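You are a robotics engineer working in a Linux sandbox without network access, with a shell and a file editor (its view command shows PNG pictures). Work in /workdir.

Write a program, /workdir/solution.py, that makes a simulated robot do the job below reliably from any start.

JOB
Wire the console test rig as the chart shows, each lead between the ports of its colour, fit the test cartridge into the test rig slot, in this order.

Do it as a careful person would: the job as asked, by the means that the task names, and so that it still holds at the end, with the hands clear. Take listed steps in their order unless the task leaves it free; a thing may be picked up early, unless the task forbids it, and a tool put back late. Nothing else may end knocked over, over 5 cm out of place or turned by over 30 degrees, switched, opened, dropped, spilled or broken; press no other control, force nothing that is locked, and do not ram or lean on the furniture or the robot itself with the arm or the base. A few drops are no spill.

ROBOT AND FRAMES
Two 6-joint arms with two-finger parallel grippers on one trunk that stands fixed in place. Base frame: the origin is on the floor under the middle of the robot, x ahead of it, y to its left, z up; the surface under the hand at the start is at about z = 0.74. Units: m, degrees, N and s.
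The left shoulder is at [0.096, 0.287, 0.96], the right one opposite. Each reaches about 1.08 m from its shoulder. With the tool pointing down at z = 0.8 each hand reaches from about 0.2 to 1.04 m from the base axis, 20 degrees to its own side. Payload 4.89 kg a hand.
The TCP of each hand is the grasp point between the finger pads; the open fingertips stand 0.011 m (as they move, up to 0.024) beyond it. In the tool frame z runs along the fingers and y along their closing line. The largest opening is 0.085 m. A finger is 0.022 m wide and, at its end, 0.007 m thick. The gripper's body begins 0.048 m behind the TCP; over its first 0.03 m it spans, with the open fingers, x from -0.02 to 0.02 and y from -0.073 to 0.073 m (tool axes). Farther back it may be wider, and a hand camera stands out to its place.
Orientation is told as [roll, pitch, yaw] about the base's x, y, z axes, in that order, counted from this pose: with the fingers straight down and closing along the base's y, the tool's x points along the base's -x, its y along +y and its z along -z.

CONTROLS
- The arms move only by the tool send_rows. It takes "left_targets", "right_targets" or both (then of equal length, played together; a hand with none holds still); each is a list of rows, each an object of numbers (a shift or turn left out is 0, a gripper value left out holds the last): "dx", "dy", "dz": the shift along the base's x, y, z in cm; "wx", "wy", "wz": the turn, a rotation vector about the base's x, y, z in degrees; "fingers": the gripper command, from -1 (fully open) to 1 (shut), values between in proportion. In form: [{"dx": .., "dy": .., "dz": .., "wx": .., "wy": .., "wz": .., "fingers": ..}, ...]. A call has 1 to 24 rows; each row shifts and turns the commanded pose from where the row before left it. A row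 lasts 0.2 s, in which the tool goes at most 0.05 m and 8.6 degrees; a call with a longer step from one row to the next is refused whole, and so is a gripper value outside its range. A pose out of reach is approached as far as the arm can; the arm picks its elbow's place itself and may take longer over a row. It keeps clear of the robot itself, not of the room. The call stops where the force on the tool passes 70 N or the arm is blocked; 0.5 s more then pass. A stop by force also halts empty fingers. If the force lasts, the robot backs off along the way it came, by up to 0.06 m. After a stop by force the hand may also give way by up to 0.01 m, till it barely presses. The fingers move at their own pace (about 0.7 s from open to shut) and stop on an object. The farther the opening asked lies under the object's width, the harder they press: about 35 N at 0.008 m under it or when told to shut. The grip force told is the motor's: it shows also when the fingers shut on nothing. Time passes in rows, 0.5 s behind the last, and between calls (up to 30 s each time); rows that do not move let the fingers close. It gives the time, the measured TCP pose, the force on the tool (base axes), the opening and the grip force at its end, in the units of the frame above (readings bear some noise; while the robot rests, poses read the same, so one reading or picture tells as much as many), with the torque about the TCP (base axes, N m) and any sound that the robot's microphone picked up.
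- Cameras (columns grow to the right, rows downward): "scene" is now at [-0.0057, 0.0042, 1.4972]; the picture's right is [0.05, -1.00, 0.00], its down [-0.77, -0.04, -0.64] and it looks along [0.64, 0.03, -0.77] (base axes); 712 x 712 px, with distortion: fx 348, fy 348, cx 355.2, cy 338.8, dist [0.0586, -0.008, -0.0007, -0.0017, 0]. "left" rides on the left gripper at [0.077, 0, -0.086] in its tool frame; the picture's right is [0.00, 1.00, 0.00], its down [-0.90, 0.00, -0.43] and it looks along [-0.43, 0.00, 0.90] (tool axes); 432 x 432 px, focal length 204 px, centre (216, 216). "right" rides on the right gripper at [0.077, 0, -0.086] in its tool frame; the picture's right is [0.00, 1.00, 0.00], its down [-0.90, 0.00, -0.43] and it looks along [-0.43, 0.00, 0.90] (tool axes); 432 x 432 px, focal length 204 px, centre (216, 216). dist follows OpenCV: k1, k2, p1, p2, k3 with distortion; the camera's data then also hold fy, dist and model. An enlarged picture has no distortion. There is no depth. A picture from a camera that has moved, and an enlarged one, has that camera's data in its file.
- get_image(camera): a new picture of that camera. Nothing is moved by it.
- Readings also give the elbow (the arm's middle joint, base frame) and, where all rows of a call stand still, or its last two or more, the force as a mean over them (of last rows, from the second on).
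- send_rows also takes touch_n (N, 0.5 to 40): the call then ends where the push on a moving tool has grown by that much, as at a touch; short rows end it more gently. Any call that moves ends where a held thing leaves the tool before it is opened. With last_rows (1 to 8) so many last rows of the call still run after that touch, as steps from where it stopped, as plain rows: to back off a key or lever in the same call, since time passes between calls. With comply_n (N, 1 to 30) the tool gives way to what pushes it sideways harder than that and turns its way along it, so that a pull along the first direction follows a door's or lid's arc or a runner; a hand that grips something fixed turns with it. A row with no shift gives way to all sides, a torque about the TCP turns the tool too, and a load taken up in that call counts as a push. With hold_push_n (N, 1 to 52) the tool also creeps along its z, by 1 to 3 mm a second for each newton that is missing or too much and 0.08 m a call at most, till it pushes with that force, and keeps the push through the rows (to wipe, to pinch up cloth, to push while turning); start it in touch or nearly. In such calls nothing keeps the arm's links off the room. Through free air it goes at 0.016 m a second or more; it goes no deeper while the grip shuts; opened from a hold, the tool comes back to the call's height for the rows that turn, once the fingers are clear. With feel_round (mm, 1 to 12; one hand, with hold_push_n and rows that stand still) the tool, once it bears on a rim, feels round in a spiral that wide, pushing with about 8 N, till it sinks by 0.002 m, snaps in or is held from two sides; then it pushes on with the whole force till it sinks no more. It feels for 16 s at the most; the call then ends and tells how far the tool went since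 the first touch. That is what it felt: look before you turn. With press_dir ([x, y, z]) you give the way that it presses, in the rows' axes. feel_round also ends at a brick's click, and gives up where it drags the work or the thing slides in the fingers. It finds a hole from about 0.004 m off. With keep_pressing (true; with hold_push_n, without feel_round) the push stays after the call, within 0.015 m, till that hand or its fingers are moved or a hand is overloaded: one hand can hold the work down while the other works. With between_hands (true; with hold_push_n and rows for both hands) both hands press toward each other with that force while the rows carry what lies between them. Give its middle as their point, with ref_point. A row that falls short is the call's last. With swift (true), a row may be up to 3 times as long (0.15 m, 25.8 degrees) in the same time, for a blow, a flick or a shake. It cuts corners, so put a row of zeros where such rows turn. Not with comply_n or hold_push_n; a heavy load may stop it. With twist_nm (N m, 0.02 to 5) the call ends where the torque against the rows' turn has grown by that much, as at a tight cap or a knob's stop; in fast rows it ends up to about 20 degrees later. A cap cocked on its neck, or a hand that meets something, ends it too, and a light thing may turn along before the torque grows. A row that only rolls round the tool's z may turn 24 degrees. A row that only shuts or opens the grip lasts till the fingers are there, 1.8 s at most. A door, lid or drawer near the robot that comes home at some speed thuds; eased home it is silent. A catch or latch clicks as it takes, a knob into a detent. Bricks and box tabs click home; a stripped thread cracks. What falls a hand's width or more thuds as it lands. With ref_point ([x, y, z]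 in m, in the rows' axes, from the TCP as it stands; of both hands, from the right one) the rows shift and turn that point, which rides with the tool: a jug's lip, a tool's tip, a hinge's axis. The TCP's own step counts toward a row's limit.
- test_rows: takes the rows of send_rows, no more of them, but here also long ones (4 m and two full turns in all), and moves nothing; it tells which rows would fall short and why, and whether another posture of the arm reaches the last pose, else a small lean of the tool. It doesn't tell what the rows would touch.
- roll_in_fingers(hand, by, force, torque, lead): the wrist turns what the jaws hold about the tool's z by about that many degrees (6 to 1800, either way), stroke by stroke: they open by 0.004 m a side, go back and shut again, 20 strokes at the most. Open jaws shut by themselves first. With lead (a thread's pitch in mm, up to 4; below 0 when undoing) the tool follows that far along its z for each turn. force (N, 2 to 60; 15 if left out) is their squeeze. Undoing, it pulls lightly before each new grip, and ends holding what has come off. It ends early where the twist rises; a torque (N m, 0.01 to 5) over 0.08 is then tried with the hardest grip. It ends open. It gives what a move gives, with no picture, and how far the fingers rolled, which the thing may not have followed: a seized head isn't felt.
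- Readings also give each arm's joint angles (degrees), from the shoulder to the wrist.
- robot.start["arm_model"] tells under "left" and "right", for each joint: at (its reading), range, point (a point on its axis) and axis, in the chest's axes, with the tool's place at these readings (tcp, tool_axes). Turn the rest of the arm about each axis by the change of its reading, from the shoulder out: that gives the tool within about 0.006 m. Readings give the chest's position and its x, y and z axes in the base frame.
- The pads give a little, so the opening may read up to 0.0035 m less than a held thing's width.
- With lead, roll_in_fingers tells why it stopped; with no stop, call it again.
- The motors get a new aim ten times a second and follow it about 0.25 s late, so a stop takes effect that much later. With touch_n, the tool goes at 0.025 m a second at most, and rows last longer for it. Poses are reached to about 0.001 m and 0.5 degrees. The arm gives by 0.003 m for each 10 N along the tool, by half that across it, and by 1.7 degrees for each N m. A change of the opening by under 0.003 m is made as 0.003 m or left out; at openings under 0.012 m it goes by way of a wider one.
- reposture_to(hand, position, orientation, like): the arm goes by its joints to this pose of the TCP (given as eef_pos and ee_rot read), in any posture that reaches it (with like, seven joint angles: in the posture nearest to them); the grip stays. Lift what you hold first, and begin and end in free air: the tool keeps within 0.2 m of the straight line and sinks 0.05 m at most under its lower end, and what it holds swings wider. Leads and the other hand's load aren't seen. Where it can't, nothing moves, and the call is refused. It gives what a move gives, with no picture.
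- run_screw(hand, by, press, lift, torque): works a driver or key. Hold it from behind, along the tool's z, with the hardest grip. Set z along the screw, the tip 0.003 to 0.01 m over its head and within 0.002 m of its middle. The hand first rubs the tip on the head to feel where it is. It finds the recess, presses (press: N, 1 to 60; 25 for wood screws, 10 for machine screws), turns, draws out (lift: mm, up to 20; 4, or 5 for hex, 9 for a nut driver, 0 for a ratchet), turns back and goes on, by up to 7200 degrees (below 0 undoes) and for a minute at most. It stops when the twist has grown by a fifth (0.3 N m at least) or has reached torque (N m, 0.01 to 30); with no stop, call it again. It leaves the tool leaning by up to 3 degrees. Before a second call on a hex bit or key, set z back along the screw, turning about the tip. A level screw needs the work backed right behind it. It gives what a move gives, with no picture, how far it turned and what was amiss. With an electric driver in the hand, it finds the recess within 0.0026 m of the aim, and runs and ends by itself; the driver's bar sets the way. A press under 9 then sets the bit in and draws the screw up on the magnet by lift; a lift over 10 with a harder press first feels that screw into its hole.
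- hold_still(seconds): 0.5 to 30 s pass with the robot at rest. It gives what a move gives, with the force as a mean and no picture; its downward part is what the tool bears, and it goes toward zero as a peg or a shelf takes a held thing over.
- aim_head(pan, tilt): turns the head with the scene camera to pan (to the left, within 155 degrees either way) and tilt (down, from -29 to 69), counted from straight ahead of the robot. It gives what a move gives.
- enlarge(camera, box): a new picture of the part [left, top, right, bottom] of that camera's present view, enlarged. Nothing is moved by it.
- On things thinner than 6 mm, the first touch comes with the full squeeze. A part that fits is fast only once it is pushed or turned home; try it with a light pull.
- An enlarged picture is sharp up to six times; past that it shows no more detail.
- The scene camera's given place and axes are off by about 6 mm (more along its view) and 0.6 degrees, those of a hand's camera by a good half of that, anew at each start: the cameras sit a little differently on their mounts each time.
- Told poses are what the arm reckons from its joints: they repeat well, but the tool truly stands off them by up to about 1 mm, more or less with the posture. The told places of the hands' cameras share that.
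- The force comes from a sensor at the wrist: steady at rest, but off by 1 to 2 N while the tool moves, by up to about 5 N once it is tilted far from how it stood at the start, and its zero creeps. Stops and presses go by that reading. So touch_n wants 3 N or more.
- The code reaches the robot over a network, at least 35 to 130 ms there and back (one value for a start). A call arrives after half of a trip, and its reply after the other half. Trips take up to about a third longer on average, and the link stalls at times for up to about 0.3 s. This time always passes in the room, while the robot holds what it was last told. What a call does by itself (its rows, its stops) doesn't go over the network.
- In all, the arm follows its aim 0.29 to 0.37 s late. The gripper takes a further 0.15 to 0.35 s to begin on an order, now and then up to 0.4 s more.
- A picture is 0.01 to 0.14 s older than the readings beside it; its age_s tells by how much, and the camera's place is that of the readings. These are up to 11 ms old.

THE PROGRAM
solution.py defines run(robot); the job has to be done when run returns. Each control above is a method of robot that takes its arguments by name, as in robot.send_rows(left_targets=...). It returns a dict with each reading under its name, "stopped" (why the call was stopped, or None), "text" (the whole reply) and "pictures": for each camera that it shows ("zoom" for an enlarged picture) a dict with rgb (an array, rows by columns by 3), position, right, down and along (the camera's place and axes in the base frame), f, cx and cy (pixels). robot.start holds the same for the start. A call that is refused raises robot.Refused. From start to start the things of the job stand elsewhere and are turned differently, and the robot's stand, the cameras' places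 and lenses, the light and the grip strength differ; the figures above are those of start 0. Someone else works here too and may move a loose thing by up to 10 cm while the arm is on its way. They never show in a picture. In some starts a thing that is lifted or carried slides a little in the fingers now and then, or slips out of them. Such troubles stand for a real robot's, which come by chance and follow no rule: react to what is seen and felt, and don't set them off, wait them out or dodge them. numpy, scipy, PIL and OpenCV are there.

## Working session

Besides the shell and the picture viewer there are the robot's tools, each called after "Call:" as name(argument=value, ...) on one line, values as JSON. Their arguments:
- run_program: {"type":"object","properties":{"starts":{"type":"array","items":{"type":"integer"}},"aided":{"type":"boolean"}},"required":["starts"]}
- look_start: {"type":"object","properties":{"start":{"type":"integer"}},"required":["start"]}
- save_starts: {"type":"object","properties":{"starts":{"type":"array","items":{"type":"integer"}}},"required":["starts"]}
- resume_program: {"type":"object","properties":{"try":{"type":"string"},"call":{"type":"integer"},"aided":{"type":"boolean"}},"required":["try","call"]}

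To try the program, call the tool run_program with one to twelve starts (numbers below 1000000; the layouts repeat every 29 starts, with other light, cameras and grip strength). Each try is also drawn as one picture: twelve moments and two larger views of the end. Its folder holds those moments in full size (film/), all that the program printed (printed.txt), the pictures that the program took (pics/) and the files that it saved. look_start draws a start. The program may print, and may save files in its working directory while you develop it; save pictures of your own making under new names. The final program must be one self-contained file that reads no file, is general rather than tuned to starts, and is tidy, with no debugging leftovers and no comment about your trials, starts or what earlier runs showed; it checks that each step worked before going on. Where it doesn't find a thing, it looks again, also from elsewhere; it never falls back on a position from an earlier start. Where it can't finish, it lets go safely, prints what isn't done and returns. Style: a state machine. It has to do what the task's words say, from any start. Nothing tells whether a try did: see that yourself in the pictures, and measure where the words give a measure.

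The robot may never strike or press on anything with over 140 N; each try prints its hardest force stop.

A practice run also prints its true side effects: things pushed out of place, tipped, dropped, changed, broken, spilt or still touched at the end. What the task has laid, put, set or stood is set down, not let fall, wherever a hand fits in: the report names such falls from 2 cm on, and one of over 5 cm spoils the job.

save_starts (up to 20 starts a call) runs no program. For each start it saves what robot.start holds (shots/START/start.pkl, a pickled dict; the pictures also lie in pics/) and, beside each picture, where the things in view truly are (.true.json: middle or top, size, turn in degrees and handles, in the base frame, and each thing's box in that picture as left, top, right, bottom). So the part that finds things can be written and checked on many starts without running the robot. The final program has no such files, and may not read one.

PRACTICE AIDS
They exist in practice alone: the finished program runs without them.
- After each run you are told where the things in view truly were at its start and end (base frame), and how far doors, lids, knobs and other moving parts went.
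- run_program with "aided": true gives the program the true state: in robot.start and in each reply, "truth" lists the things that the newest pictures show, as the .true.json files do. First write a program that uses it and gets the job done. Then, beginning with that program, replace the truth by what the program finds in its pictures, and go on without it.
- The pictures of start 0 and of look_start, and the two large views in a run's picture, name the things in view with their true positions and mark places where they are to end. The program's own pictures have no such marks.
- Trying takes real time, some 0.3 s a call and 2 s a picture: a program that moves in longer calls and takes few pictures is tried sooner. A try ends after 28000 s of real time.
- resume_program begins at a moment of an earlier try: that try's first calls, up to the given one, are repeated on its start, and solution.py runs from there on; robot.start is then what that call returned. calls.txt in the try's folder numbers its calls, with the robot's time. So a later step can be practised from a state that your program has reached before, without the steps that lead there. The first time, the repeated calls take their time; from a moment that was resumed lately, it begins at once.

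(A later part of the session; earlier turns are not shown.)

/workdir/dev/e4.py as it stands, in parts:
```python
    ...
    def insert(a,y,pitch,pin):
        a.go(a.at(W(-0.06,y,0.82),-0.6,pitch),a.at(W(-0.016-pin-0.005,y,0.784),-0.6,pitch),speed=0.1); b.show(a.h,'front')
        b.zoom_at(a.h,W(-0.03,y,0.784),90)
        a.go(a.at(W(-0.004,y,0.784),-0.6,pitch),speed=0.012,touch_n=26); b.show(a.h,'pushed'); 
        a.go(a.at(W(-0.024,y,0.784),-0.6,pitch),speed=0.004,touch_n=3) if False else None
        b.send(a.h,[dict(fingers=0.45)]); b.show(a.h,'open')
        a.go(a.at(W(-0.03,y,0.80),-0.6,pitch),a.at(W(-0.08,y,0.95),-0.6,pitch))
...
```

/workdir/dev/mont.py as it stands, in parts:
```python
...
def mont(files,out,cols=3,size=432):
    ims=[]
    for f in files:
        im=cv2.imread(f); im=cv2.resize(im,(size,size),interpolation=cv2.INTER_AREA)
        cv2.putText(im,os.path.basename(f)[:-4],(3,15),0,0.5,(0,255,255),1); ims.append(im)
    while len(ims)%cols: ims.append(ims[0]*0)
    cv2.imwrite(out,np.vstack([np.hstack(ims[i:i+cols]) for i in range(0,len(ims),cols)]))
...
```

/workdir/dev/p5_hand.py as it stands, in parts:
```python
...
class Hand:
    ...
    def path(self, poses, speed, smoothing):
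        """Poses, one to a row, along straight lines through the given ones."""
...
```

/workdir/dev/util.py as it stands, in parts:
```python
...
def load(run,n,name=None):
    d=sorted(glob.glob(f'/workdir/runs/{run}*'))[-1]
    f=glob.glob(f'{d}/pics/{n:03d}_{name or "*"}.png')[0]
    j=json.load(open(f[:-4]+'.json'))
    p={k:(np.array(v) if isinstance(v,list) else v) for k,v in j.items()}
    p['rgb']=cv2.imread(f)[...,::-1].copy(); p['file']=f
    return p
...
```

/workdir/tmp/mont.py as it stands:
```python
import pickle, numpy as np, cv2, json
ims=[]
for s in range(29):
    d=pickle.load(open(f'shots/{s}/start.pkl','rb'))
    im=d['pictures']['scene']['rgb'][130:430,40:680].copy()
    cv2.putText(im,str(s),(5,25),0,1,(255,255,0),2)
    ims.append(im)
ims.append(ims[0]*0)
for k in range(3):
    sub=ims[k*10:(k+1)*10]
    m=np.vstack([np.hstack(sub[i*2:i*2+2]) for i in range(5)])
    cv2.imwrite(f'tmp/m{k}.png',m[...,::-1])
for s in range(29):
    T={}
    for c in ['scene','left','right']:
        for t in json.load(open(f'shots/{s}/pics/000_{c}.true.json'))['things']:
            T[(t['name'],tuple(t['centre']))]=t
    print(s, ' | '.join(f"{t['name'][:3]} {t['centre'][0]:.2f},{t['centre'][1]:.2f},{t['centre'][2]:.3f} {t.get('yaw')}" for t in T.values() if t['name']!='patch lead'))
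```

```bash
cd /workdir; cat dev/p6_job.py
```

```text
# ------------------------------------------------------------------ the job

LANE_X = -0.080            # leads are carried and laid along this strip in front of the rig
HANG_Z = 1.100             # a lead that is held this high hangs clear of the bench
HOVER_Z = 0.815            # a plug that is held this high passes over the seated ones
LANDING = 0.175            # a laid lead's free plug ends about this far from the seated one
WIDE_OPENING = 0.024
NARROW_ROOM = 0.0155       # the least room beside a plug's axis in which the fingers fit
MAX_TURNS = 14             # how often the work on one lead may be taken up


@dataclass
class Hold:
    """How a plug sits in the fingers."""
    front: np.ndarray      # the middle of its front face, in the tool frame
    level: float           # the tool's pitch at which it is level

    @classmethod
    def of(cls, plug, pose):
        return cls((plug.front - pose.position) @ pose.axes, pose.pitch - plug.pitch)

    @classmethod
    def usual(cls, pitch):
        """The hold of a plug that lay flat while the fingers stood on the bench."""
        lean = np.radians(pitch)
        depth = FINGERTIP - (PLUG_RADIUS - FINGER_WIDTH / 2 * np.sin(lean)) / np.cos(lean)
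        return cls(depth * Z + GRIP_BEHIND * tool_axes(0.0, pitch)[0], pitch)

    def plug(self, pose):
        return Plug(pose.carries(self.front), pose.yaw, pose.pitch - self.level)

    def pose(self, front, yaw=0.0):
        return pose_with(self.front, front, yaw, self.level)


@dataclass
class Lead:
    """What is known of one lead."""
    colour: str
    seated: list           # the ports (their y) in which its plugs sit
    place: np.ndarray = None
    turns: int = 0
    has_waited: bool = False

    @property
    def least_pitch(self):
        """The gripper has to lean back farther from the monitor, which is tall."""
        return 15.0 if self.colour == "blue" else 5.0

    @property
    def free_ports(self):
        return [y for y in PORTS[self.colour] if y not in self.seated]


class Job:
    """The state machine. Each state is a method that does one step and returns the next state."""

    def __init__(self, robot):
        self.robot = robot
        self.hands = Hand(robot, "left"), Hand(robot, "right")
        self.leads = [Lead(colour, []) for colour in ("white", "red", "yellow", "black", "blue")]
        self.scene_frame = Frame()
        self.hand = None           # the hand at work; the other one is parked
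        self.lead = None           # the lead at work
        self.plug = None           # its plug that is to be taken
        self.overview = None       # the view in which that plug was found
        self.hold = None           # how that plug sits in the fingers
        self.port = None           # the y of the port that it goes to
        self.trail = None          # the side of that port (1: left) on which the rest of the lead lies
        self.surveys = 0
        self.trouble = None

    def run(self):
        state = self.survey
        while state:
            LOG('state', state.__name__, self)
            try:
                state = state()
            except self.robot.Refused as refusal:
                state = None if state == self.give_up else self.fail(f"a call was refused ({refusal})")

    def fail(self, trouble):
        self.trouble = trouble
        return self.give_up

    def use(self, hand):
        """Make a hand the one at work (or none), with the other one out of the way."""
        if self.hand and self.hand is not hand:
            self.hand.park()
        self.hand = hand

    def hand_for(self, *poses):
        """A hand that reaches the poses, if possible the one at work, else the nearer one."""
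        able = [hand for hand in self.hands if all(map(hand.reaches, poses))]
        if self.hand in able:
            return self.hand
        return min(able or self.hands, key=lambda hand: hand.bearing(poses[0])[1])

    # ---- finding the rig

    def scene_view(self, place, size):
        """An enlarged view of the head's camera round a place. Both hands should be parked."""
        whole = View(self.robot.get_image(camera="scene")["pictures"]["scene"], self.scene_frame)
        middle = np.clip(whole.project(place), size / 2, len(whole.rgb) - size / 2)
        box = [float(v) for v in np.r_[middle - size / 2, middle + size / 2]]
        return View(self.robot.enlarge(camera="scene", box=box)["pictures"]["zoom"], self.scene_frame)

    def survey(self):
        """Find the rig roughly with the head's camera."""
        self.surveys += 1
        if self.surveys > 4:
            return self.fail("the rig was not found")
        for hand in self.hands:
            hand.park()
        self.hand, self.scene_frame = None, Frame()
        for attempt, (pan, x, size) in enumerate(((0, 0.68, 320), (0, 0.68, 240), (15, 0.6, 400), (-15, 0.8, 400))):
            if attempt:
                self.robot.aim_head(pan=pan, tilt=48)
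            frame = find_rig(self.scene_view(point(x, x * np.tan(np.radians(pan)), PORT_Z), size))
            if frame:
                self.scene_frame = frame
                return self.calibrate
        return self.survey

    def calibrate(self):
        """With each hand, measure the rig's place and the camera's mount from views of the ports."""
        for hand in self.hands:
            self.use(hand)
            hand.set_frame(self.scene_frame)
            for distance, pitch in ((0.26, 25), (0.32, 20), (0.24, 35)):
                hand.travel(hand.viewpoint(port_at(0.015), distance, 0.0, pitch), opening=MAX_OPENING)
                frame = find_rig(hand.look(port_at(0.015), 300))
                if frame:
                    break
            else:
                return self.survey
            hand.set_frame(hand.frame.then(frame))
            sightings = []
            for y, yaw, pitch in ((0.0, 0, 45), (0.1, -35, 30), (0.1, 35, 30), (-0.05, 0, 20)):
                middle = port_at(y * hand.side + 0.02)
                hand.move(hand.viewpoint(middle, 0.22, yaw * hand.side, pitch).shifted(-0.02 * X))
                view = hand.look(middle, 240)
                found = [(port, find_port(view, port)) for ports in PORTS.values() for port in ports]
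                sightings += [(view.picture, port, pixel) for port, pixel in found if pixel is not None]
            if len(sightings) < 6:
                return self.survey
            frame, mount, misses = adjust(hand.frame, sightings)
            LOG('calib', hand.name, frame, mount, misses)
            if np.median(misses) > 0.0008:
                return self.survey
            hand.set_frame(frame)
            hand.mount = mount
            hand.grip(WIDE_OPENING)
        self.spot_leads()
        return self.choose_lead

    def spot_leads(self):
        """Note roughly where the leads' loose plugs lie, with the head's camera."""
        self.use(None)
        places = [point(0.0, y, BENCH_Z) for y in (0.5, 0.0, -0.5)]
        plans = [Plan(self.scene_view(place, 220), place, half=360) for place in places]
        for lead in self.leads:
            plugs = [plug for plan in plans for plug in plan.plugs(lead.colour)] if lead.free_ports else []
            if plugs:
                lead.place = max(plugs, key=lambda plug: plug.score).front
            LOG('spot', lead.colour, lead.place)

    # ---- taking a plug

    def choose_lead(self):
        """Take up the first lead that is not yet wired."""
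        self.lead = next((lead for lead in self.leads if lead.free_ports), None)
        if not self.lead:
            return self.check_wiring
        self.lead.turns += 1
        if self.lead.turns > MAX_TURNS:
            return self.fail(f"the {self.lead.colour} lead could not be plugged in")
        return self.find_plug

    def search_places(self):
        """Places at which to look for the lead's loose plugs, the likeliest first."""
        if self.lead.place is not None:
            yield self.lead.place
        self.spot_leads()
        if self.lead.place is not None:
            yield self.lead.place
        if not self.lead.seated:
            for side in (1, -1):
                for x, y in ((0.22, 0.50), (0.02, 0.56), (-0.18, 0.54), (LANE_X, 0.30), (LANE_X, 0.08)):
                    yield point(x, y * side, LYING_Z)

    def find_plug(self):
        """Look down on the lead and choose the plug to take and the port for it."""
        lead = self.lead
        for place in self.search_places():
            middle = point(place[0] - (0.02 if lead.seated else 0.07), place[1], BENCH_Z)
            self.use(self.hand_for(Pose(middle + 0.15 * Z), *self.port_poses()))
            self.hand.travel(self.hand.viewpoint(middle, 0.23 if lead.seated else 0.28), opening=WIDE_OPENING)
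            self.overview = self.hand.look(middle + 0.02 * X, 230)
            plan = Plan(self.overview, middle)
            plugs = [plug for plug in plan.plugs(lead.colour) if plug.score > SURE]
            LOG('found', plugs, plan)
            if plugs:
                break
        else:
            return self.unplug if lead.seated else self.fail(f"the {lead.colour} lead was not found")
        lead.place = plugs[0].front
        plugs = [plug for plug in plugs if self.hold_for(plug)]
        self.plug = max(plugs, key=lambda plug: self.ease(plug, plan), default=None)
        is_free = self.plug and plan.room_beside(self.plug) >= NARROW_ROOM
        if lead.seated:
            return self.take_plug if is_free else self.unplug
        on_top = plan.lead_across(lead.colour)
        if (on_top or not is_free) and not lead.has_waited and self.let_go_first(on_top, plan):
            return self.choose_lead
        return self.take_plug if self.plug else self.fail(f"no {lead.colour} plug is in reach")

    def port_poses(self):
        """Poses that the hand needs to put the lead's second plug in; none for the first."""
        if not self.lead.seated:
            return []
        y = self.lead.free_ports[0]
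        return [Hold.usual(15.0).pose(port_at(y)), Pose(point(LANE_X, y, HOVER_Z), 80.0, 10.0)]

    def let_go_first(self, on_top, plan):
        """Put the lead behind the loose lead that is in its way. False if there is none."""
        others = [lead for lead in self.leads if lead is not self.lead and not lead.seated]
        near = np.linalg.norm(plan.places - self.lead.place, axis=-1) < 0.04
        for other in others:
            if other.colour == on_top or (not on_top and plan.pieces(other.colour)[near].sum() > 100):
                self.leads.remove(other)
                self.leads.insert(self.leads.index(self.lead), other)
                self.lead.has_waited = True
                return True
        return False

    def hold_for(self, plug):
        """The most upright hold with which the hand can take a plug, or None."""
        for pitch in np.arange(self.lead.least_pitch + max(plug.pitch, 0.0), 41.0, 5.0):
            pose = self.grasp_pose(plug, Hold.usual(pitch))
            if all(self.hand.reaches(pose.shifted(z * Z)) for z in (0.0, 0.05)) and pose.clearance() > 0.003:
                return Hold.usual(pitch)
        return None

    def grasp_pose(self, plug, hold):
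        return self.hand.within_wrist_range(hold.pose(point(*plug.front[:2], LYING_Z), plug.yaw))

    def ease(self, plug, plan):
        """Plugs with room beside them are the easier to take, then those nearer the rig's middle."""
        return min(plan.room_beside(plug), 0.02) - 0.0003 * self.hold_for(plug).level - 0.01 * abs(plug.front[1])

    def take_plug(self):
        """Look at the plug from close by, stand the fingers on the bench beside it and grip it."""
        hand, colour = self.hand, self.lead.colour
        hand.travel(self.grasp_pose(self.plug, self.hold_for(self.plug)).shifted(0.05 * Z))
        close = hand.look(self.plug.at(-0.012), 110)
        plug, _, _ = fit_plug(self.plug, colour, [close], (0.003, 0.002, 0.0001, 4.0, 0.1))
        plug = fit_ends(plug, colour, close, resting=True)
        plug, rim, sides = fit_plug(plug, colour, [close], (0.0001, 0.001, 0.0001, 3.0, 0.1), (0.0015,))
        LOG('close', self.plug, plug, rim, sides, close)
        hold = self.hold_for(plug)
        if rim < 0.2 or sides < 0.5 or not hold:
            return self.choose_lead
        room = Plan(close, plug.front, half=50).room_beside(plug)
        opening = np.clip(2 * (room - FINGER_THICKNESS - 0.002), 0.017, WIDE_OPENING)
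        pose = self.grasp_pose(plug, hold)
        hand.move(pose.shifted(0.014 * Z), speed=0.12, opening=opening)
        hand.settle()
        hand.move(pose.shifted(0.008 * Z), pose.shifted(-0.004 * Z), speed=0.015, touch_n=4)
        hand.grip(0.0)
        self.hold = Hold.of(plug, hand.actual)
        self.hold.front[1] = 0.0
        LOG('gripped', plug, room, hand.actual.position - pose.position, hand.width, self.hold)
        if not self.holds_plug():
            return self.put_down
        if self.lead.seated:
            self.port = self.lead.free_ports[0]
            self.trail = np.sign(self.lead.seated[0] - self.port)
            hand.shift((HOVER_Z + 0.015 - LYING_Z) * Z, speed=0.12)
            return self.check_hold
        return self.lay_lead

    def holds_plug(self):
        return 0.009 < self.hand.width < 0.0145

    def put_down(self):
        """Set down on the bench whatever the fingers hold, and let go."""
        hand = self.hand
        if hand.width > 0.002:
            pose = hand.pose
            if pose.position[2] > BOARD_Z + FINGERTIP:
                pose = self.hold.pose(point(LANE_X, pose.position[1] + 0.04 * self.trail, LYING_Z), -45 * self.trail)
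                hand.move(pose.at_least(hand.pose.position[2]), pose.shifted(0.02 * Z), speed=0.12)
                hand.move(pose.shifted(0.005 * Z), pose.shifted(-0.003 * Z), speed=0.012, touch_n=4)
            self.lead.place = pose.position
        hand.grip(WIDE_OPENING)
        hand.shift(0.06 * Z, speed=0.1)
        self.hold = None
        return self.choose_lead

    # ---- laying a lead

    def choose_port(self):
        """Choose the first plug's port, and the side on which the free plug lands clear of wired leads."""
        wired = [PORTS[lead.colour] for lead in self.leads if not lead.free_ports]

        def cost(choice):
            port, trail = choice
            landing = port + trail * LANDING
            room = min([max(landing - left, right - landing) for left, right in wired] + [0.045])
            has_to_cross = (sum(PORTS[self.lead.colour]) - 2 * port) * trail < 0
            reached = (self.hand.reaches(self.hold.pose(port_at(port)))
                       and self.hand.reaches(Pose(point(LANE_X, port + 0.05 * trail, HOVER_Z), -80.0 * trail, 10.0))
                       and self.hand.reaches(self.hanging(LANE_X, port + trail * 0.22)))
            return -max(room, 0.0) + 0.01 * has_to_cross + 0.005 * (trail != self.hand.side) + (not reached)

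        self.port, self.trail = min(((port, trail) for port in self.lead.free_ports for trail in (1, -1)), key=cost)

    def hanging(self, x, y, z=HANG_Z):
        return self.hand.leaning(self.hold.front, point(x, y, z), 0.0, self.hold.level)

    def lay_lead(self):
        """Lift the lead clear, carry it round the board and lay its free end along the lane."""
        hand = self.hand
        self.choose_port()
        start = self.hold.plug(hand.pose).front
        x, y, _ = start - 0.03 * X
        lane = LANE_X + 0.04
        if x > BOARD[0][0] - 0.04 and abs(y) > BOARD[1][1] - 0.1:
            y = np.sign(y) * max(abs(y), BOARD[1][1] + 0.06)
        hand.move(hand.pose.shifted(0.05 * Z), self.hanging(x, y), speed=0.16, smoothing=5)
        landing = self.port + 0.22 * self.trail
        if self.holds_plug():
            hand.move(self.hanging(lane, y), self.hanging(lane, landing), smoothing=5)
        if not self.holds_plug():
            return self.recover
        self.lead.place = point(LANE_X - 0.02, self.port + LANDING * self.trail, LYING_Z)
        LOG('hang', self)
        hand.move(self.hanging(lane, landing - 0.03 * self.trail, 1.0),
                  self.hanging(lane - 0.01, landing - 0.10 * self.trail, 0.91), speed=0.1, smoothing=3)
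        return self.check_hold

    def recover(self):
        """The plug has left the fingers: look for it where it fell."""
        if not self.lead.seated:
            self.lead.place = point(*self.hand.pose.position[:2], LYING_Z) - 0.04 * X
        self.hand.move(self.hand.pose.at_least(TRAVEL_Z), opening=WIDE_OPENING)
        self.hold = None
        return self.choose_lead

    # ---- putting a plug in

    def check_hold(self):
        """Point the plug along the lane, where the bench is behind it, and see how it sits."""
        hand, colour = self.hand, self.lead.colour
        place = point(LANE_X, self.port + 0.03 * self.trail, HOVER_Z)
        hand.move(pose_with(self.hold.front, place, -80.0 * self.trail, 10.0), speed=0.12)
        if not self.holds_plug():
            return self.recover
        guess = self.hold.plug(hand.actual)
        view = hand.look(guess.at(-0.015), 80)
        plug = fit_ends(guess, colour, view)
        _, rim, sides = fit_plug(plug, colour, [view], (0.001, 0.001, 0.0001, 1.0, 0.1))
        LOG('inhand', guess, plug, rim, sides, view, self)
        self.hold = Hold.of(plug, hand.actual)
        return self.sight_port

    def sight_port(self):
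        """See the port from close by, for the rig may have shifted."""
        hand = self.hand
        for side in (self.trail, -self.trail):
            hand.move(self.hold.pose(point(-0.045, self.port + 0.07 * side, HOVER_Z)), speed=0.12)
            view = hand.look(port_at(self.port), 90)
            pixel = find_port(view, self.port)
            LOG('port', None if pixel is None else view.at_height(pixel, PORT_Z) - port_at(self.port))
            if pixel is not None:
                hand.set_frame(hand.frame.then(Frame(view.at_height(pixel, PORT_Z) - port_at(self.port))))
                return self.push_plug
        return self.push_plug

    def push_plug(self):
        """Push the plug home, and try it with a light pull."""
        hand = self.hand
        port, pin = port_at(self.port), PIN_LENGTH[self.lead.colour]
        before = self.hold.pose(port - (pin + 0.012) * X)
        hand.move(before.shifted((HOVER_Z - PORT_Z) * Z), before, speed=0.08)
        hand.settle()
        if not self.holds_plug():
            return self.recover
        hand.move(self.hold.pose(port - (pin + 0.003) * X), speed=0.03)
        hand.move(self.hold.pose(port + 0.012 * X), speed=0.012, touch_n=24)
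        snapped = hand.heard("snap")
        LOG('pushed', snapped, self.hold.plug(hand.actual).front - port, hand.read('force'), self)
        if snapped:
            return self.release_plug
        hand.move(before, before.shifted((HOVER_Z - PORT_Z) * Z), speed=0.05)
        return self.put_down

    def release_plug(self):
        self.hand.grip(WIDE_OPENING)
        self.hand.shift(0.05 * Z - 0.01 * X, speed=0.08)
        self.lead.seated.append(self.port)
        self.hold = None
        return self.choose_lead

    def unplug(self):
        """The lead's free plug can't be taken where it is: draw the seated one out to lay the lead anew."""
        lead = self.lead
        port = port_at(lead.seated[0])
        self.hold = Hold.usual(lead.least_pitch)
        pose = self.hold.pose(port)
        self.use(self.hand_for(pose))
        hand = self.hand
        hand.travel(pose.shifted(0.03 * Z), opening=WIDE_OPENING)
        hand.move(pose, touch_n=5)
        hand.grip(0.0)
        lead.seated.clear()
        if not self.holds_plug():
            return self.recover
        hand.shift(-(PIN_LENGTH[lead.colour] + 0.02) * X, speed=0.02)
        return self.lay_lead

    # ---- the end

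    def check_wiring(self):
        return self.finish

    def finish(self):
        self.use(None)
        print("Done: the rig is wired and the cartridge is fitted.")

    def give_up(self):
        """Let go safely, clear the hands away and tell what is left."""
        if self.hold:
            self.put_down()
        self.use(None)
        left = [f"the {lead.colour} lead" for lead in self.leads if lead.free_ports] + ["the cartridge"]
        print(f"Stopped, as {self.trouble}. Not done: {', '.join(left)}.")


def run(robot):
    Job(robot).run()
```

```bash
cd /workdir; cat dev/x2.py; cat dev/x1.py; cat dev/prog.py dev/rec.py dev/mont.py dev/sum1.py dev/util.py; ls runs | tail -30; nproc; free -g
```

```text
def tailtext(h): return ' / '.join(l for l in h.reply['text'].split('\n') if not l.startswith(('time_s','left_','right_','chest','head','left j','right j')))[:230]
def thing(hand, name):
    for t in TRUTH[0] or []:
        if name in t['name']: return hand.frame.to_rig(np.array(t['centre'])), t.get('yaw', 0) - hand.frame.yaw, t.get('tilt'), t.get('size')
class Trial(Job):
    def spot_leads(s): pass
    def choose_lead(s):
        s.use(s.hands[0]); h = s.hand
        C, S = point(0.035, 0.392, 0.816), point(0.0555, 0.131, 0.830)
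        h.travel(h.viewpoint(S, 0.21), opening=0.04); h.look(S, 130); note('slot', thing(h, 'slot'))
        h.travel(h.viewpoint(C, 0.22)); h.look(C, 130); note('cart', thing(h, 'cartridge'))
        h.travel(h.viewpoint(C - 0.02 * Z, 0.22, 90, 25)); h.look(C - 0.02 * Z, 130)
        c = thing(h, 'cartridge')[0]
        g = Pose(point(c[0], c[1], 0.816 + 0.003))
        h.travel(g.shifted(0.04 * Z), g, speed=0.12); h.settle(); h.grip(0.0); note('w', h.width, h.actual)
        h.shift(0.09 * Z, speed=0.08); h.look(h.pose.position - 0.01 * Z, 260); note('cart', thing(h, 'cartridge'), h.actual.position)
        over = Pose(point(S[0], S[1], 0.819 + 0.09), -90)
        h.move(over, speed=0.12); h.look(h.pose.position - 0.01 * Z, 260); note('cart', thing(h, 'cartridge'), h.actual.position)
        s.scene_view(S + 0.03 * Z, 120)
        first = True
        for kind, dx, dy, dyaw, dp in [('plain', 0, 0, 0, 0), ('plain', 1.5, 0, 0, 0), ('plain', 0, 1.5, 0, 0), ('plain', 0, 0, 2, 0), ('plain', 0, 0, 0, 3), ('plain', -2.5, 0, 0, 0), ('plain', 0, -2.5, 0, 0), ('feel', 0, 0, 0, 0), ('feel', 3, 0, 0, 0), ('feel', 0, 3, 0, 0), ('feel', -2, -2, 2, 0), ('feel', 0, 0, 0, 5)]:
            def at(z): return pose_with(0.065 * Z, point(S[0] + dx / 1000, S[1] + dy / 1000, z), -90 + dyaw, dp)
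            h.move(at(0.836), speed=0.05); h.settle(); t0 = SPY[0].t
            if kind == 'plain': h.move(at(0.808), speed=0.01, touch_n=22)
            else: h.send([{'dx': 0.0}] * 5, hold_push_n=26, feel_round=5); h.aim = h.measured()
            ok = h.heard('snap') or h.heard('click')
            note('TRIAL', kind, dx, dy, dyaw, dp, ok, mm(h.actual.carries(0.065 * Z) - S), round(h.actual.pitch, 1), round(SPY[0].t - t0), tailtext(h)[:90])
            h.look(h.pose.position - 0.01 * Z, 260); r = thing(h, 'cartridge'); note('     ', mm(r[0] - S), r[1:3], 'in hand', mm((r[0] - h.actual.position) @ h.actual.axes))
            if ok and first:
                first = False
                for f in (3, 6, 10):
                    h.shift(0.004 * Z, speed=0.004, touch_n=f); note('pull', f, h.read('force'), tailtext(h)[:60])
            h.move(at(0.840), speed=0.02)
        h.move(over, Pose(g.position + 0.09 * Z), g.shifted(0.02 * Z), speed=0.1); h.move(g.shifted(-0.003 * Z), speed=0.01, touch_n=8); h.grip(0.04); h.shift(0.06 * Z)
        return None

def tailtext(h): return ' / '.join(l for l in h.reply['text'].split('\n') if not l.startswith(('time_s','left_','right_','chest','head','left j','right j')))[:330]
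class Trial(Job):
    def __init__(s, robot):
        super().__init__(robot)
        k = int(abs(robot.start['left_eef_pos'][0] * 1e4 + robot.start['right_eef_pos'][1] * 1e4))
        s.k = k
        s.trials = [('plain', 0, 0, 0), ('feel', 0, 0, 0), ('feel', 0, 3, 0), ('feel', 0, -3, 0), ('feel', 3, 0, 0), ('feel', 0, 0, 7), ('feel', 0, 0, -7),
                    ('plain', 0, 0, 4), ('plain', 0, 0, -4), ('plain', 0, 0, 8), ('comply', 0, 0, 8), ('comply', 0, 0, -8), ('feel', 0, 4, 4), ('feel', 0, -4, -4)]
        s.first = True
    def choose_lead(s):
        want = ORDER[s.k % 3]
        s.leads.sort(key=lambda l: l.colour != want)
        return super().choose_lead()
    def push_plug(s):
        if not s.trials: return None
        kind, dy, dz, dp = s.trials.pop(0)
        hand = s.hand; pin = PIN_LENGTH[s.lead.colour]; port = port_at(s.port)
        tipt = s.hold.front - pin * tool_axes(0, s.hold.level)[0] * -1
        def at(x, p=dp): return pose_with(tipt, port + point(x + pin, dy / 1000, dz / 1000), 0.0, s.hold.level + p)
        def rep(tag):
            pl = s.hold.plug(hand.actual)
            note('   ', tag, 'snap' if hand.heard('snap') else '-', mm(pl.front - port), f'p{pl.pitch:.1f}', hand.read('force'), hand.read('ft_torque'), tailtext(hand))
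            return hand.heard('snap')
        note('TRIAL', kind, dy, dz, dp)
        before = at(-pin - 0.012)
        hand.move(before.shifted((HOVER_Z - PORT_Z) * Z), before, speed=0.08); hand.settle()
        hand.move(at(-pin - 0.003), speed=0.03)
        X_ = [float(v) for v in hand.frame.axes @ X]
        if kind == 'plain': hand.move(at(0.012), speed=0.012, touch_n=24)
        elif kind == 'comply': hand.move(at(0.008), speed=0.012, touch_n=24, comply_n=3)
        else:
            hand.send([{'dx': 0.0}] * 5, hold_push_n=24, press_dir=X_, feel_round=5); hand.aim = hand.measured()
        ok = rep('push')
        if not ok and s.hold.plug(hand.actual).front[0] > -pin + 0.002:
            a = hand.pose; ref = (port - a.position) @ a.axes
            hand.move(*[pose_with(ref, port, a.yaw, a.pitch + d) for d in (4, 8, 4, 0, -4, -8, -4, 0)], speed=0.01, hold_push_n=22, press_dir=X_); hand.aim = hand.measured()
            ok = rep('wiggle')
        hand.look(port, 200); note('    truth', versus(s.hold.plug(hand.actual)))
        if ok and s.first:
            s.first = False
            for f in (3, 6, 10, 15):
                hand.shift(-0.004 * X, speed=0.004, touch_n=f); rep(f'pull{f}')
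        hand.shift(-(pin + 0.015) * X, speed=0.015); rep('out')
        hand.shift((HOVER_Z - PORT_Z) * Z, speed=0.05)
        return s.check_hold
    def sight_port(s):
        return super().sight_port() if s.first else s.push_plug
ORDER = ('white', 'black', 'blue')
import glob,json,pickle,sys,time,os
def LOG(*a): LOGS.append(a)
LOGS=[]
for _f in sorted(glob.glob('/workdir/dev/p[0-9]*_*.py')): exec(compile(open(_f).read(),_f,'exec'))
np.set_printoptions(precision=4,suppress=True,linewidth=160)
def pic(f):
    j=json.load(open(f[:-4]+'.json')); c={k:(np.array(v) if isinstance(v,list) else v) for k,v in j.items()}; c['rgb']=cv2.imread(f)[...,::-1].copy(); return c
def save(n,im): cv2.imwrite('/workdir/tmp/'+n+'.png',np.ascontiguousarray(im[...,::-1]))
def tile(ims,cols):
    ims=list(ims)
    while len(ims)%cols: ims.append(ims[0]*0)
    return np.vstack([np.hstack(ims[i:i+cols]) for i in range(0,len(ims),cols)])
def draw_plug(im,view,plug,col=(255,0,255),k=1):
    for u in view.project(plug.outline(view.position)[0]): cv2.circle(im,tuple(((u+.5)*k*16-8).astype(int)),12,col,-1,cv2.LINE_AA,4)
def draw_box(im,view,box,col=(255,255,0),k=1):
    c=box_points(box); u=((view.project(c)+.5)*k).astype(int)
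    for i in range(8):
        for b in (1,2,4):
            if not i&b: cv2.line(im,tuple(u[i]),tuple(u[i|b]),col,1)
PAL=dict(bench=(0,90,0),white=(255,255,255),black=(120,120,120),red=(255,0,0),yellow=(255,255,0),blue=(0,80,255),purple=(200,0,255))
def paint(cm): return np.clip(sum(cm[k][...,None]*np.array(c) for k,c in PAL.items()),0,255).astype(np.uint8)
from prog import *
def records(prefix,kinds):
    out=[]
    for run in sorted(glob.glob(f'/workdir/runs/{prefix}_start*')):
        if not os.path.exists(run+'/out.pkl'): continue
        R,_=pickle.load(open(run+'/out.pkl','rb'))
        files=sorted(glob.glob(run+'/pics/*zoom.json'),key=lambda f:int(os.path.basename(f).split('_')[0]))
        pos=np.array([json.load(open(f))['position'] for f in files]); last=0
        def view(v,start):
            d=np.linalg.norm(pos-v['position'],axis=1); d[:start]+=1
            i=int(np.argmin(d)); w=View(pic(files[i][:-5]+'.png'),Frame(*v['frame']),v['mount']); w.file=files[i]; return w,i
        for r in R:
            if r['kind'] not in kinds: continue
            r['view'],last=view(r['view'],last); last+=1
            if 'over' in r: r['over'],_=view(r['over'],0)
            r['run']=os.path.basename(run); out.append(r)
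    return out
def true_near(r,guess):
    best=None
    for f,y,p in r['truth']:
        t=Plug(f,y,p); L=0.036-PIN_LENGTH[r['colour']]
        if abs(wrap(y-guess.yaw))>90 and not r.get('fixed'): c=t.at(-L/2); t=Plug(c,wrap(y+180),p); t.front=t.at(L/2)
        if best is None or np.linalg.norm(t.front-guess.front)<np.linalg.norm(best.front-guess.front): best=t
    return best
import sys,glob,cv2,numpy as np,os
def mont(files,out,cols=3,size=432):
    ims=[]
    for f in files:
        im=cv2.imread(f); im=cv2.resize(im,(size,size),interpolation=cv2.INTER_AREA)
        cv2.putText(im,os.path.basename(f)[:-4],(3,15),0,0.5,(0,255,255),1); ims.append(im)
    while len(ims)%cols: ims.append(ims[0]*0)
    cv2.imwrite(out,np.vstack([np.hstack(ims[i:i+cols]) for i in range(0,len(ims),cols)]))
if __name__=='__main__':
    run=sorted(glob.glob(f'runs/{sys.argv[1]}*'))[-1]
    cols=int(sys.argv[2]); size=int(sys.argv[3])
    fs=sorted(glob.glob(run+'/pics/*.png'),key=lambda f:int(os.path.basename(f).split('_')[0]))
    sel=[]
    for a in sys.argv[4:]:
        lo,hi=(map(int,a.split('-')) if '-' in a else (int(a),int(a)))
        sel+=[f for f in fs if lo<=int(os.path.basename(f).split('_')[0])<=hi]
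    mont(sel,'tmp/a.png',cols,size); print(run,len(sel))
import sys,glob,re
for f in sorted(glob.glob(f'runs/{sys.argv[1]}_start*/log.txt')):
    print('---',f); row=''
    for l in open(f):
        w=l.split()
        if len(w)<3: continue
        if w[2]=='inhand': pre=re.search(r'err(\[.*?\]).*dpitch (\S+)',l); pre=f'{pre[1]} {pre[2]}' if pre else ''
        elif w[2]=='TRIAL':
            if row: print(re.sub(' +',' ',row))
            row=' '.join(w[3:]).ljust(14)+' | '+pre; t0=float(w[1])
        elif w[2] in('push','wiggle'):
            m=re.search(r'(snap|-) (\[.*?\]) p(\S+)',l); row+=f' | {w[2]} {m[1]} {m[2]} p{m[3]} {float(w[1])-t0:.0f}s'
        elif w[2]=='truth': m=re.search(r'true (\S+)\)',l); row+=f' tp {m[1]}' if m else ''
        elif w[2]=='heard' and w[3]!='snap': row+=' '+w[3]
        elif w[2].startswith('pull'): row+=' '+w[2]
        elif w[2]=='STOP' and 'sank and' not in l: row+=' STOP '+l.split('hand):')[1][:40].strip()
    print(re.sub(' +',' ',row))
import numpy as np, json, cv2, glob, os
def load(run,n,name=None):
    d=sorted(glob.glob(f'/workdir/runs/{run}*'))[-1]
    f=glob.glob(f'{d}/pics/{n:03d}_{name or "*"}.png')[0]
    j=json.load(open(f[:-4]+'.json'))
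    p={k:(np.array(v) if isinstance(v,list) else v) for k,v in j.items()}
    p['rgb']=cv2.imread(f)[...,::-1].copy(); p['file']=f
    return p
def ray(c,u):
    d=c['along']+c['right']*(u[0]-c['cx'])/c['f']+c['down']*(u[1]-c['cy'])/c['f']; return d/np.linalg.norm(d)
def proj(c, P):
    d = np.asarray(P) - c['position']; z = d@c['along']
    return np.stack([c['cx']+c['f']*(d@c['right'])/z, c['cy']+c['f']*(d@c['down'])/z], -1)
def onplane(c,u,axis,val):
    d=ray(c,u); return c['position']+d*(val-c['position'][axis])/d[axis]
def tri(obs):
    A=np.zeros((3,3));b=np.zeros(3)
    for c,u in obs:
        d=ray(c,u);M=np.eye(3)-np.outer(d,d);A+=M;b+=M@c['position']
    return np.linalg.solve(A,b)
def rect(c,o,ex,ey,w,h,res):
    X,Y=np.meshgrid((np.arange(w)-(w-1)/2)*res,(np.arange(h)-(h-1)/2)*res)
    P=np.asarray(o)+X[...,None]*np.asarray(ex)+Y[...,None]*np.asarray(ey)
    u=(proj(c,P)-0.5).astype(np.float32)
    return cv2.remap(c['rgb'],u[...,0],u[...,1],cv2.INTER_CUBIC)
def save(n,im): cv2.imwrite('/workdir/tmp/'+n+'.png',np.ascontiguousarray(im[...,::-1]))
010_start0
010_start11
010_start13
010_start17
010_start21
010_start24
010_start26
010_start28
010_start3
010_start4
010_start8
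010_start9
011_start0
011_start1
011_start11
011_start2
011_start21
011_start28
011_start3
011_start9
012_start1
012_start2
012_start3
012_start5
012_start6
012_start9
013_start0
013_start12
013_start3
013_start7
2
               total        used        free      shared  buff/cache   available
Mem:               3           0           3           0           0           3
Swap:              0           0           0
```

```bash
cd /workdir; python3 - <<'E'
import pickle
R,T=pickle.load(open('runs/013_start3/out.pkl','rb'))
for n,name,t in T[37:43]:
    print(n,name,t[:900]); print('--')
E
cat runs/013_start3/log.txt; ls runs/013_start3 runs/013_start3/pics
```

```text
38 send_rows time_s: 71.7
left_eef_pos: [0.6401, 0.3404, 0.9086]
left_ee_rot: [-0.1, 0.0, 1.3]
left_force: [-0.2, 0.2, -0.6]
left_ft_torque: [-0.04, -0.04, -0.02]
left_gripper_width: 0.012
left_grip_force: 34.0
left_joint angles: [-5.5, 19.2, 0.0, 103.4, 122.5, 89.9, -4.2]
left_elbow: [0.1991, 0.4261, 1.361]
right_eef_pos: [0.4186, -0.5495, 1.1202]
right_ee_rot: [0.0, -0.4, 0.1]
right_force: [0.1, 0.7, -0.5]
right_ft_torque: [-0.13, 0.03, -0.01]
right_gripper_width: 0.0244
right_grip_force: 0.1
right_joint angles: [-40.6, -18.8, 0.0, 108.9, 90.4, 89.8, -40.8]
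right_elbow: [-0.0387, -0.326, 1.3618]
left joints allow a turn about the tool's z of: [170.0, -180.0]
chest position: [-0.0, -0.0001, 0.9601]
chest axes: [[1.0, 0.0, -0.0001], [0.0, 1.0, 0.0], [0.0001, 0.0, 1.0]]
head pan, tilt: [-3.4, 52.8]
--
39 enlarge 1.66 times; it has an f, cx and cy of its own
--
40 send_rows time_s: 73.1
left_eef_pos: [0.6489, 0.268, 0.9085]
left_ee_rot: [0.2, 0.2, -23.3]
left_force: [-0.9, 0.1, 0.4]
left_ft_torque: [-0.05, -0.12, -0.01]
left_gripper_width: 0.0
left_grip_force: 26.6
left_joint angles: [1.9, 21.9, 0.0, 99.4, 121.2, 90.2, -21.5]
left_elbow: [0.2179, 0.408, 1.3542]
right_eef_pos: [0.4185, -0.5495, 1.1203]
right_ee_rot: [-0.1, -0.4, 0.1]
right_force: [0.2, 0.8, -0.7]
right_ft_torque: [-0.14, 0.04, -0.01]
right_gripper_width: 0.0244
right_grip_force: 0.1
right_joint angles: [-40.6, -18.8, 0.0, 108.9, 90.4, 89.8, -40.7]
right_elbow: [-0.0387, -0.326, 1.3618]
left joints allow a turn about the tool's z of: [150.0, -190.0]
chest position: [-0.0001, -0.0001, 0.9601]
chest axes: [[1.0, 0.0, 0.0001], [0.0, 1.0, 0.0], [-0.0001, 0.0, 1.0]]
head pan, tilt: [-3.4, 52.8]
stopped in row 4 (left hand): the held thing left the tool; the commanded pose is now the measured one
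--
41 enlarge 1.66 times; it has an f, cx and cy of its own
--
42 get_image taken
--
43 enlarge 5.98 times; it has an f, cx and cy of its own
--
  0   0.0 == survey  
  4   4.7 == calibrate  
 14  22.1 calib left [ 0.6192 -0.0548 -0.0011] 1.23 [-2.8 -0.3  2.4  3.8  5.3  3.5] 17 [0.1 0.3]
 26  44.2 calib right [ 0.6188 -0.0544  0.0005] 1.31 [ 3.8  0.1 -2.4  2.1 -0.6 -9.1] 15 [0.2 0.4]
 27  47.4 == choose_lead  right
 30  55.6 slot None
 32  58.5 cart (array([0.0302, 0.3933, 0.7861]), np.float64(-0.23004959078560727), 0, [0.07, 0.012, 0.062])
 36  68.1 settle [-0.7  1.4  0.2] [-0.1 -0.   0.1]
 37  69.7 w 0.012 Pose(position=array([0.0296, 0.3946, 0.8192]), yaw=np.float64(0.06995040921439255), pitch=np.float64(2.8304473878137586e-19))
 39  71.7 cart (array([0.0302, 0.3943, 0.8771]), np.float64(-0.23004959078560727), 1, [0.07, 0.012, 0.062]) [0.0294 0.3947 0.9097]
 40  73.1 STOP stopped in row 4 (left hand): the held thing left the tool; the commanded pose is now the measured one
 40  73.1 MOVE left False [-18.9 191.1   0.6] 65.5 Pose(position=array([0.0555, 0.131 , 0.909 ]), yaw=-90, pitch=0.0)
 41  73.1 cart (array([0.0924, 0.3539, 0.7901]), np.float64(89.76995040921439), 90, [0.07, 0.012, 0.062]) [0.0366 0.3221 0.9096]
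 45  79.3 settle [-1.3  0.7  0.8] [-0.   0.2  0.2]
 46  83.0 TRIAL plain 0 0 0 0 False [  0.1   0.2 -22.1] 0.1 4 
 47  83.0       [ 36.9 222.9 -39.9] (np.float64(89.76995040921439), 90) in hand [222.6  37.4  82.4]
 50  87.5 settle [0.6 1.  0.6] [-0.1 -0.3  0.2]
 51  91.2 TRIAL plain 1.5 0 0 0 False [  2.2  -0.9 -21.9] -0.0 4 
 52  91.2       [ 36.9 222.9 -39.9] (np.float64(89.76995040921439), 90) in hand [224.   33.4  83. ]
 55  95.8 settle [ 0.8 -1.3  0.1] [-0.1  0.2 -0.3]
 56  99.5 TRIAL plain 0 1.5 0 0 False [ -0.8   2.4 -22.2] -0.3 4 
 57  99.5       [ 36.9 222.9 -39.9] (np.float64(89.76995040921439), 90) in hand [220.4  37.5  83.9]
 60 104.0 settle [-1.1  0.2  0.5] [ 0.3 -0.1  0.1]
 61 107.8 TRIAL plain 0 0 2 0 False [  0.6   0.3 -22.7] 0.2 4 
 62 107.8       [ 36.9 222.9 -39.9] (np.float64(89.76995040921439), 90) in hand [221.2  44.3  81.4]
 65 112.3 settle [0.4 0.2 0.8] [ 0.1 -0.3 -0. ]
 66 116.0 TRIAL plain 0 0 0 3 False [  0.7  -0.  -22.2] 3.3 4 
 67 116.0       [ 36.9 222.9 -39.9] (np.float64(89.76995040921439), 90) in hand [223.6  36.   69.8]
 70 120.4 settle [0.1 0.5 0.2] [-0.1  0.5 -0. ]
 71 124.1 TRIAL plain -2.5 0 0 0 False [ -2.    0.1 -23. ] 0.2 4 
 72 124.1       [ 36.9 222.9 -39.9] (np.float64(89.76995040921439), 90) in hand [222.9  38.8  81.1]
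 75 128.7 settle [ 0.8  0.6 -0.9] [-0.2  0.  -0. ]
 76 132.3 TRIAL plain 0 -2.5 0 0 False [ -1.   -2.4 -21.4] 0.2 4 
 77 132.3       [ 36.9 222.9 -39.9] (np.float64(89.76995040921439), 90) in hand [225.3  37.8  82.7]
 80 137.0 settle [-1.1  0.7  1.5] [-0.2  0.  -0. ]
 81 157.5 TRIAL feel 0 0 0 0 False [  1.1  -0.7 -45.8] 0.2 20 the left tool went since the first touch: [0.0016, -0.0008, 0.0001]
 82 157.5       [ 36.9 222.9 -39.9] (np.float64(89.76995040921439), 90) in hand [223.4  36.8  58.3]
 83 161.2 MOVE left True [ 6.2  1.9 -0.9] 0.8 Pose(position=array([0.0555, 0.131 , 0.905 ]), yaw=-90, pitch=0)
 84 162.1 MOVE left True [ 6.3  1.8 -1.4] 0.8 Pose(position=array([0.0585, 0.131 , 0.901 ]), yaw=-90, pitch=0)
 85 163.1 settle [ 6.3  1.7 -1.3] [ 0.1 -0.8  0.3]
 86 183.0 TRIAL feel 3 0 0 0 False [  7.    2.2 -40.4] 0.0 20 the left tool went since the first touch: [-0.0024, -0.0004, 0.0]
 87 183.0       [ 36.9 222.9 -39.9] (np.float64(89.76995040921439), 90) in hand [220.6  30.6  64.5]
 88 186.4 MOVE left True [-1.6  0.6 -3.5] 0.4 Pose(position=array([0.0585, 0.131 , 0.905 ]), yaw=-90, pitch=0)
 89 187.3 MOVE left True [-1.4  0.6 -3.3] 0.4 Pose(position=array([0.0555, 0.134 , 0.901 ]), yaw=-90, pitch=0)
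 90 188.3 settle [-1.5  0.4 -3.2] [0.1 0.3 0.2]
 91 209.2 TRIAL feel 0 3 0 0 False [  1.    0.8 -46.1] -0.5 21 the left tool went since the first touch: [0.0012, -0.003, 0.0]
 92 209.2       [ 36.9 222.9 -39.9] (np.float64(89.76995040921439), 90) in hand [222.3  35.   60.7]
 93 213.1 MOVE left True [-1.2 -0.9 -4.3] 0.3 Pose(position=array([0.0555, 0.134 , 0.905 ]), yaw=-90, pitch=0)
 94 214.0 MOVE left True [-1.1 -0.2 -3.9] 0.5 Pose(position=array([0.0535, 0.129 , 0.901 ]), yaw=-88, pitch=0)
 95 214.9 settle [-1.1 -0.1 -3.9] [-0.5  0.2 -0.1]
 96 222.1 STOP stopped in row 5 (left hand): it sank and bears again, or is held from two sides; the commanded pose is now the measured one
 96 222.1 TRIAL feel -2 -2 2 0 False [  0.3  -2.9 -46. ] -0.2 7 the left tool went since the first touch: [0.0032, -0.0007, -0.0057] / stopped in row 5 (l
 97 222.1       [ 36.9 222.9 -39.9] (np.float64(89.76995040921439), 90) in hand [224.6  43.5  59.7]
100 227.9 settle [-0.5  0.3 -0.7] [-0.1 -0.2  0.2]
101 248.2 TRIAL feel 0 0 0 5 False [ -0.2  -4.8 -45.4] 4.9 20 the left tool went since the first touch: [-0.0003, -0.0012, 0.0]
102 248.2       [ 36.9 222.9 -39.9] (np.float64(89.76995040921439), 90) in hand [226.3  37.9  40.1]
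103 251.9 MOVE left True [-3.2  0.7 -3.4] 0.6 Pose(position=array([0.0555, 0.1367, 0.9048]), yaw=-90, pitch=5)
104 256.4 MOVE left True [-3.6  0.9 -4. ] 0.5 Pose(position=array([0.0302, 0.3933, 0.839 ]), yaw=0.0, pitch=0.0)
105 259.5 MOVE left True [-3.1  0.9 -3.2] 0.5 Pose(position=array([0.0302, 0.3933, 0.816 ]), yaw=0.0, pitch=0.0)
107 262.2 MOVE left True [-3.4  1.  -3.3] 0.5 Pose(position=array([0.0302, 0.3933, 0.876 ]), yaw=np.float64(8.881784197001252e-16), pitch=np.float64(0.0))
runs/013_start3:
calls.txt
film
film.png
log.txt
out.pkl
pics
printed.txt
solution.py

runs/013_start3/pics:
000_left.json
000_left.png
000_right.json
000_right.png
000_scene.json
000_scene.png
003_scene.json
003_scene.png
004_zoom.json
004_zoom.png
006_zoom.json
006_zoom.png
009_zoom.json
009_zoom.png
011_zoom.json
011_zoom.png
014_zoom.json
014_zoom.png
016_zoom.json
016_zoom.png
022_zoom.json
022_zoom.png
024_zoom.json
024_zoom.png
026_zoom.json
026_zoom.png
029_zoom.json
029_zoom.png
031_zoom.json
031_zoom.png
037_zoom.json
037_zoom.png
039_zoom.json
039_zoom.png
042_zoom.json
042_zoom.png
048_zoom.json
048_zoom.png
050_zoom.json
050_zoom.png
052_scene.json
052_scene.png
053_zoom.json
053_zoom.png
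058_zoom.json
058_zoom.png
065_zoom.json
065_zoom.png
071_zoom.json
071_zoom.png
077_zoom.json
077_zoom.png
083_zoom.json
083_zoom.png
089_zoom.json
089_zoom.png
095_zoom.json
095_zoom.png
101_zoom.json
101_zoom.png
107_zoom.json
107_zoom.png
113_zoom.json
113_zoom.png
119_zoom.json
119_zoom.png
125_zoom.json
125_zoom.png
```

View /workdir/start0/pics/000_scene.png

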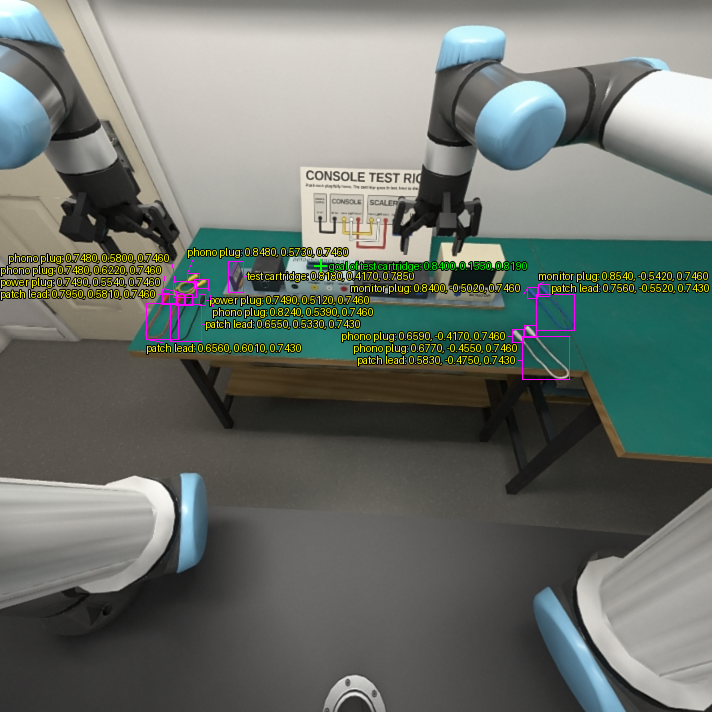

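```bash
cd /workdir; python3 - <<'E'
import sys; sys.path.insert(0,'dev')
from mont import mont
mont(['runs/013_start3/pics/%03d_zoom.png'%i for i in (37,39,42,48,53)]+['runs/013_start0/pics/%s'%f for f in sorted(__import__('os').listdir('runs/013_start0/pics')) if f.endswith('zoom.png')][10:14],'tmp/a.png',3,432)
E
```

```text
(no output)
```

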